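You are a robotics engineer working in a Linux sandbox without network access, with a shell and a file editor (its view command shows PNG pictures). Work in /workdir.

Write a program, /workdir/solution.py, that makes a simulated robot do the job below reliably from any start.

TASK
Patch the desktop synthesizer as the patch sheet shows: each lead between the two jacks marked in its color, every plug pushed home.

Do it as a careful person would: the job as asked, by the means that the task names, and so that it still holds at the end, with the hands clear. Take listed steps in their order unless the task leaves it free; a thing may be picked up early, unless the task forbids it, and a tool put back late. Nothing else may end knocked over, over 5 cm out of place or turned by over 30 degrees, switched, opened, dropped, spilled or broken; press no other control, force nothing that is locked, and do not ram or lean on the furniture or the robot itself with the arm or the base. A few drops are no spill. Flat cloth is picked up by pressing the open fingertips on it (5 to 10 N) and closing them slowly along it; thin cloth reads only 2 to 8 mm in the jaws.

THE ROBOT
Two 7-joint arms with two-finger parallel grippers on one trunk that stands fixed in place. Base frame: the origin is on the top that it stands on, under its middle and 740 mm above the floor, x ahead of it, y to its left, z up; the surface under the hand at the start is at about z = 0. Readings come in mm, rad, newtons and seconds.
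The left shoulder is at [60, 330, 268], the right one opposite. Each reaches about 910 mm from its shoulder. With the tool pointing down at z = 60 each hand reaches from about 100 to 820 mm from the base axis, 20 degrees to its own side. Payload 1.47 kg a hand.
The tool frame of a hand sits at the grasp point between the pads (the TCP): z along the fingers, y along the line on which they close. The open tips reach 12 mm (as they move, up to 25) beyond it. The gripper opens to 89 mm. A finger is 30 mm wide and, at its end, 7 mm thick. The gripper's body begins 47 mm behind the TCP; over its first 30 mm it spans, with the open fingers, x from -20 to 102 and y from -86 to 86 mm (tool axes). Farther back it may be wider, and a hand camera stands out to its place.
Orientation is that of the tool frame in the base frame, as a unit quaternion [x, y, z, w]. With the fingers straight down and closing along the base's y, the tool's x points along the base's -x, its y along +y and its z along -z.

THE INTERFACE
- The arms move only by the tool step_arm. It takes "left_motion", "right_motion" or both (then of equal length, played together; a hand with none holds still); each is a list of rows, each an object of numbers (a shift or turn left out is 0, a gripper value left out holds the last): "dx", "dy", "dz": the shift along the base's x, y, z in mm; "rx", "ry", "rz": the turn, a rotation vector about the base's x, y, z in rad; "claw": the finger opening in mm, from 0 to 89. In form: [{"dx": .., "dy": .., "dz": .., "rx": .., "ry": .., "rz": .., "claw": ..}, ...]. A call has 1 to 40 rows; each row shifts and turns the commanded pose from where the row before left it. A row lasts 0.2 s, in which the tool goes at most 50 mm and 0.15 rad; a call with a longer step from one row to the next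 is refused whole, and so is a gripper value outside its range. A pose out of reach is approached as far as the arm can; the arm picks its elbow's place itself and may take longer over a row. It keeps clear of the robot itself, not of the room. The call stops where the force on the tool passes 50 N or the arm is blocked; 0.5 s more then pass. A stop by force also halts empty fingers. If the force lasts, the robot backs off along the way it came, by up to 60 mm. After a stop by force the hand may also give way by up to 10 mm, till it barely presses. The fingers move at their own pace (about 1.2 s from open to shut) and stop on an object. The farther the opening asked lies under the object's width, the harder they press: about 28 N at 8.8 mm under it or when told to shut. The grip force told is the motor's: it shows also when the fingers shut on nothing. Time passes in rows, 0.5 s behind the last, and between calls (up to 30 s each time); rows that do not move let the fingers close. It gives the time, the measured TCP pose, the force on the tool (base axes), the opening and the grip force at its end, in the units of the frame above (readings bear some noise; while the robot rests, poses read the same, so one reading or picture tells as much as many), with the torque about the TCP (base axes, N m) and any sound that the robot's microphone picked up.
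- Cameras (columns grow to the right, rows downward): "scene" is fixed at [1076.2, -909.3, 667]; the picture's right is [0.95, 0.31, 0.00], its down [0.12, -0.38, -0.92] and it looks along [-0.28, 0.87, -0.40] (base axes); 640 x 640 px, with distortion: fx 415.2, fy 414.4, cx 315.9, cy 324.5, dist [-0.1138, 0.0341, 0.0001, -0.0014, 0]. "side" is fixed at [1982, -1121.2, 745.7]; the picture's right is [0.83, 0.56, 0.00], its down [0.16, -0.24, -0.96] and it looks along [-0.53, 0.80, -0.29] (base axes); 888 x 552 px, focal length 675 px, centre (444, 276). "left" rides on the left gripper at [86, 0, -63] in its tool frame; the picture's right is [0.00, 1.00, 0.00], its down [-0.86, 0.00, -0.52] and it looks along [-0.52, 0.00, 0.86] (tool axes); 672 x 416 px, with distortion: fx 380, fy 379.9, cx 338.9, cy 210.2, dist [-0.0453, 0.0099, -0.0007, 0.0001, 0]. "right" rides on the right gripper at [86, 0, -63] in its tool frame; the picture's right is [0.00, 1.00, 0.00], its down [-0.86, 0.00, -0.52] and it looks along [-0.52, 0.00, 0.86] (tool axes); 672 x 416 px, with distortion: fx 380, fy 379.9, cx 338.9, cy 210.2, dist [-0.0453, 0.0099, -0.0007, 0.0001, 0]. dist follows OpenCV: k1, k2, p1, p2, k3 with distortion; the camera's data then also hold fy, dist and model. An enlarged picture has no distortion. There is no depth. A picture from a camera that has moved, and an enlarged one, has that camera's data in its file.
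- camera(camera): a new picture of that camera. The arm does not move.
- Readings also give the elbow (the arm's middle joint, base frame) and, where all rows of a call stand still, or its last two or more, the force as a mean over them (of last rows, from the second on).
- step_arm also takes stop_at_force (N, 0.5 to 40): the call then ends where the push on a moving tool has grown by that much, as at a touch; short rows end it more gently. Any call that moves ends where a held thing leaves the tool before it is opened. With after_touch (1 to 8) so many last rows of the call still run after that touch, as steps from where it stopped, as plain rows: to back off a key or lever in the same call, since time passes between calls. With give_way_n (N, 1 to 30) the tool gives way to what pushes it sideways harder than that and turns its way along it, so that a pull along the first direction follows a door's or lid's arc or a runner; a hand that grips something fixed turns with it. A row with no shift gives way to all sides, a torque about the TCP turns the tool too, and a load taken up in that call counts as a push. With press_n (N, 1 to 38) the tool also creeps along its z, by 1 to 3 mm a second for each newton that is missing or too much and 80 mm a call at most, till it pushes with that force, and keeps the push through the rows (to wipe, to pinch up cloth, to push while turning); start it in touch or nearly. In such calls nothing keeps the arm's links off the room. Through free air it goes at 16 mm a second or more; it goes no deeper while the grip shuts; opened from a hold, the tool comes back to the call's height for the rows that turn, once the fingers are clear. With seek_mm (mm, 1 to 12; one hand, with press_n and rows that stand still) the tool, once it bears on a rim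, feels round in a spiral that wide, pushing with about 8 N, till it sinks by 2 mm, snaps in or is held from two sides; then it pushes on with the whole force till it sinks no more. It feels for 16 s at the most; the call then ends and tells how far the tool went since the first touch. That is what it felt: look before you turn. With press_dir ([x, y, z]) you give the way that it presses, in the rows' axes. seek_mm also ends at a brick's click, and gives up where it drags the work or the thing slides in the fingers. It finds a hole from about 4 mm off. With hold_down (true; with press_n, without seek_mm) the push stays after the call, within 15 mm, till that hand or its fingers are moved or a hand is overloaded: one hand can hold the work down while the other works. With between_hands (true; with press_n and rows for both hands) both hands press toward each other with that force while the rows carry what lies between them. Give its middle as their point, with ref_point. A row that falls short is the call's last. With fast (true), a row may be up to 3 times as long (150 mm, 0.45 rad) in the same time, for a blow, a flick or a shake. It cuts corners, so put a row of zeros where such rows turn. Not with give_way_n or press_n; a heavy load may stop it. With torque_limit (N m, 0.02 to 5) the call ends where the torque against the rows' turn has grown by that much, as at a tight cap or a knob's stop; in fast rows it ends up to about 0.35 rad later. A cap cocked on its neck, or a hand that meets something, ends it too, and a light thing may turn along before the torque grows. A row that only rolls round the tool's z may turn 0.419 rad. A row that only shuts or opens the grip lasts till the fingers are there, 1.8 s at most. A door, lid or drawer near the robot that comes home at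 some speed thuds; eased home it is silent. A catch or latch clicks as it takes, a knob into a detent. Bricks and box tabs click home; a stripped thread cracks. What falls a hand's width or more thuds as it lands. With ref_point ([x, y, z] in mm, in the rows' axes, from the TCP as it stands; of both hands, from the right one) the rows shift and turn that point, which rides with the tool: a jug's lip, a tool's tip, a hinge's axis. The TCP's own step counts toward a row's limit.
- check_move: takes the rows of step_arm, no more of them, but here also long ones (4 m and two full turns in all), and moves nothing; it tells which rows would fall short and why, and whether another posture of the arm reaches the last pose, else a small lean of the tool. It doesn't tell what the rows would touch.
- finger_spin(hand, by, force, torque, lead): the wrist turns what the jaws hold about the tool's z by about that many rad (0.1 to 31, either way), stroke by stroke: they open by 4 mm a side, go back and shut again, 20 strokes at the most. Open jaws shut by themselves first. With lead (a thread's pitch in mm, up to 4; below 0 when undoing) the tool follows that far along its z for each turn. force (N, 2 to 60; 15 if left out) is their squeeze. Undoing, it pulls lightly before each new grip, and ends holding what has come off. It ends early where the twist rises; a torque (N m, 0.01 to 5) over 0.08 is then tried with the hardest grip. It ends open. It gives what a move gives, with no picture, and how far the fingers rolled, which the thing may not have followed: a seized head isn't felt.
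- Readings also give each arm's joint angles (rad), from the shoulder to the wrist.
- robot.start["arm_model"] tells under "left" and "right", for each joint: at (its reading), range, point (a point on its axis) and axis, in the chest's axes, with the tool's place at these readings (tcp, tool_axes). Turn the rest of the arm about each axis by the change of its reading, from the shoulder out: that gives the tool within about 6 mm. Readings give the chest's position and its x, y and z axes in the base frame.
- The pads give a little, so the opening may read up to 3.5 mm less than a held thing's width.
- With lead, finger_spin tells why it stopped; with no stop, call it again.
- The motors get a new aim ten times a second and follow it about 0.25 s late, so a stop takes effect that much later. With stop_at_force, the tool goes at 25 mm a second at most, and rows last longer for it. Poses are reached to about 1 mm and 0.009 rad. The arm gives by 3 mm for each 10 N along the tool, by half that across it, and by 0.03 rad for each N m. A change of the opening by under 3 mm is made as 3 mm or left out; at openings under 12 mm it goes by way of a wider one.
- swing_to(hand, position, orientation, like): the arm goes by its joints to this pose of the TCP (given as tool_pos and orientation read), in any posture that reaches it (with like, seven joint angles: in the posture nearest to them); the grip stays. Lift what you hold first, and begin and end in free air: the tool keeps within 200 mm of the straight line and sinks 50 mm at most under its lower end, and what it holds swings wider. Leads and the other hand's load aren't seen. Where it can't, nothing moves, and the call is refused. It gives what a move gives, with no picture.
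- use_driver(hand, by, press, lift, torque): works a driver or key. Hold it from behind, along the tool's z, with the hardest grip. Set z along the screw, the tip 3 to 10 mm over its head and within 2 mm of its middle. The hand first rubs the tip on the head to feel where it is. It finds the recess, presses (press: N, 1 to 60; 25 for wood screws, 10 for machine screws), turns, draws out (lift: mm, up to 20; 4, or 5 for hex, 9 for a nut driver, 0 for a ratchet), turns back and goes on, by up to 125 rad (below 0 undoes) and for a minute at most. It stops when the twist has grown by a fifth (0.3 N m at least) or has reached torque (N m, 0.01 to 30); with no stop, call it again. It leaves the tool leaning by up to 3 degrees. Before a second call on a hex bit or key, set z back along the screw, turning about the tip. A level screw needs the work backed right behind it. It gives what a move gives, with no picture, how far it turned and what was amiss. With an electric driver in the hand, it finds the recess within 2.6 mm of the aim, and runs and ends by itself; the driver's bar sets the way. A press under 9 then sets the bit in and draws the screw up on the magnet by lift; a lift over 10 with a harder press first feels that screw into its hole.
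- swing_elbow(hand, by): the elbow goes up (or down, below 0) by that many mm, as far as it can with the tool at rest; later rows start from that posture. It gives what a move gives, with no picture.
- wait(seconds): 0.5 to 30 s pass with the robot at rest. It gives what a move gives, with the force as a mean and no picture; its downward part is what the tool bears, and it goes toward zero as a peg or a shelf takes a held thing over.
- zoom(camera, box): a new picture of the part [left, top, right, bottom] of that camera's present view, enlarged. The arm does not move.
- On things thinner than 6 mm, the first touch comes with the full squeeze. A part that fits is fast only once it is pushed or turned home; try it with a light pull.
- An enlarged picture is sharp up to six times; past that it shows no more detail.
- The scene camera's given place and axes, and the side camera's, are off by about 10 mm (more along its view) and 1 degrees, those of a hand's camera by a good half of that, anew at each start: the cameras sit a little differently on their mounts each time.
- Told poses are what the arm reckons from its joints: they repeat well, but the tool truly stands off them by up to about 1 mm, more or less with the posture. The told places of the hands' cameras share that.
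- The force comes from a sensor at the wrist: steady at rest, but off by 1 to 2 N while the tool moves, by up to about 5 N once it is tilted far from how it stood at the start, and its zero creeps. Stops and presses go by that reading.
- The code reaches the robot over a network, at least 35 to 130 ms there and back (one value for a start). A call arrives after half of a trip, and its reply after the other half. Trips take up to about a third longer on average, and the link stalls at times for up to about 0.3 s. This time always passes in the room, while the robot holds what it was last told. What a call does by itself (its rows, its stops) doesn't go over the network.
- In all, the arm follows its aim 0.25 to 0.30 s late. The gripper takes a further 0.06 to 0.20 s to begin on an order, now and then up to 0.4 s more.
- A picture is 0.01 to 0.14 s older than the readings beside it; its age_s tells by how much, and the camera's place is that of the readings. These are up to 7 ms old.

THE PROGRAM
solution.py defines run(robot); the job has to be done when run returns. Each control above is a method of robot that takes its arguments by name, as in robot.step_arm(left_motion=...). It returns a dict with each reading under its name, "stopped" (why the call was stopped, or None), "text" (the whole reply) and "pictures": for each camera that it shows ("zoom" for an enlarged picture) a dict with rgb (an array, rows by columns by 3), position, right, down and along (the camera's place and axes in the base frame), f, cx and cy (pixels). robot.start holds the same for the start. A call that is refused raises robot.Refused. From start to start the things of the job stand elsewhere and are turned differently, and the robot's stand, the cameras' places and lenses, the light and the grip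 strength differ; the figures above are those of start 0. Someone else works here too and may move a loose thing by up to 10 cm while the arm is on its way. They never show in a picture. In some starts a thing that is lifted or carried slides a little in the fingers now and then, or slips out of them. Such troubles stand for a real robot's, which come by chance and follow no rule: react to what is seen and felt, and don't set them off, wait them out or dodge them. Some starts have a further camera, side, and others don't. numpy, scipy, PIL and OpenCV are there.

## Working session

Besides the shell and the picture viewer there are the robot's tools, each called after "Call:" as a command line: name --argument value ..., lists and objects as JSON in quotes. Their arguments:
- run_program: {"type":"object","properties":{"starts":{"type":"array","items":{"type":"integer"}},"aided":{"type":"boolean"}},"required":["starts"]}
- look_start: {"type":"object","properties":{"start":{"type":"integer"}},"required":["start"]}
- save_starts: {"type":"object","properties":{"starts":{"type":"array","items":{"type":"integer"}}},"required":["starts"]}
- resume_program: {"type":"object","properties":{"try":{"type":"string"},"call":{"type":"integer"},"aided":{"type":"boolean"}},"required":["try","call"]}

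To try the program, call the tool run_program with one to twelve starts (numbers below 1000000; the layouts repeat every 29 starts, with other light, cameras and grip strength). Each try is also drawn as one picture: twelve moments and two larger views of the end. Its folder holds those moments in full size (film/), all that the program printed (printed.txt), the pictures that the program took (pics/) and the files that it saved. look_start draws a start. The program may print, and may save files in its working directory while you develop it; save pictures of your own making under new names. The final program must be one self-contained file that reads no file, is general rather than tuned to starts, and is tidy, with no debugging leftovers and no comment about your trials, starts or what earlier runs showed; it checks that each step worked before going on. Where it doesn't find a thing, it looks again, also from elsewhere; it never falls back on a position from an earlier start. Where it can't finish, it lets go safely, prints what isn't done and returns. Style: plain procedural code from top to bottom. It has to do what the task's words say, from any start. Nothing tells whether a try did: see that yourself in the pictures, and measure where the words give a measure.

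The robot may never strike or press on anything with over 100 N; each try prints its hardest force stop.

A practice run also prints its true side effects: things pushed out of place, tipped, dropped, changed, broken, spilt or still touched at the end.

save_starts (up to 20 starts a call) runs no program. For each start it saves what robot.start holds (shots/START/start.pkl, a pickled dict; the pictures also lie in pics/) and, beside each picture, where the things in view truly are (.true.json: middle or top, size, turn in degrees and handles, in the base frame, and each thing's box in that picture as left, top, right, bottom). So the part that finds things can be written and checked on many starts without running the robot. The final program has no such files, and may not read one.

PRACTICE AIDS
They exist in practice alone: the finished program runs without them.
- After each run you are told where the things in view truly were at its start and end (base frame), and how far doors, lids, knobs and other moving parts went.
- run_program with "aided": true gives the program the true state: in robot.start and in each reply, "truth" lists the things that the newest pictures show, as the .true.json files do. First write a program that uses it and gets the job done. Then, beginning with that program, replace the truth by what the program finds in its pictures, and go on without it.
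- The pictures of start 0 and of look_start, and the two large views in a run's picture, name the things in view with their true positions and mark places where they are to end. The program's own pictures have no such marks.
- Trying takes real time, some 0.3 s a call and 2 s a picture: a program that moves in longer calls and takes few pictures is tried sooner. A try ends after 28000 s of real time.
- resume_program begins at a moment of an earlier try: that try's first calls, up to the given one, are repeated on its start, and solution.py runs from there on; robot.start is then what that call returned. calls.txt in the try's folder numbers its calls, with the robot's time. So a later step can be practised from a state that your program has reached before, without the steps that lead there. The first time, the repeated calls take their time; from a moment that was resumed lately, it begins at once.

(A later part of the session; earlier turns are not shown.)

```bash
cd /workdir && md5sum solution.py tmp/final_050.py && wc -l solution.py && python -m py_compile solution.py && echo ok
```

```text
18d22c8bec9d98979a089eb9e99a5132  solution.py
18d22c8bec9d98979a089eb9e99a5132  tmp/final_050.py
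2357 solution.py
ok
```

View /workdir/tmp/m.png

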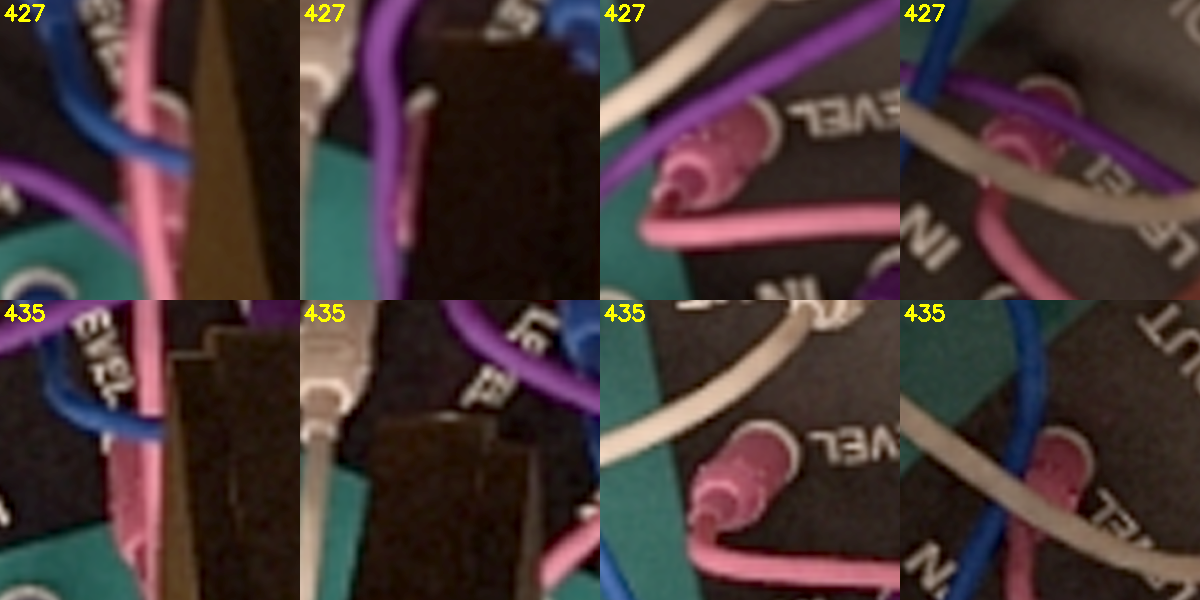

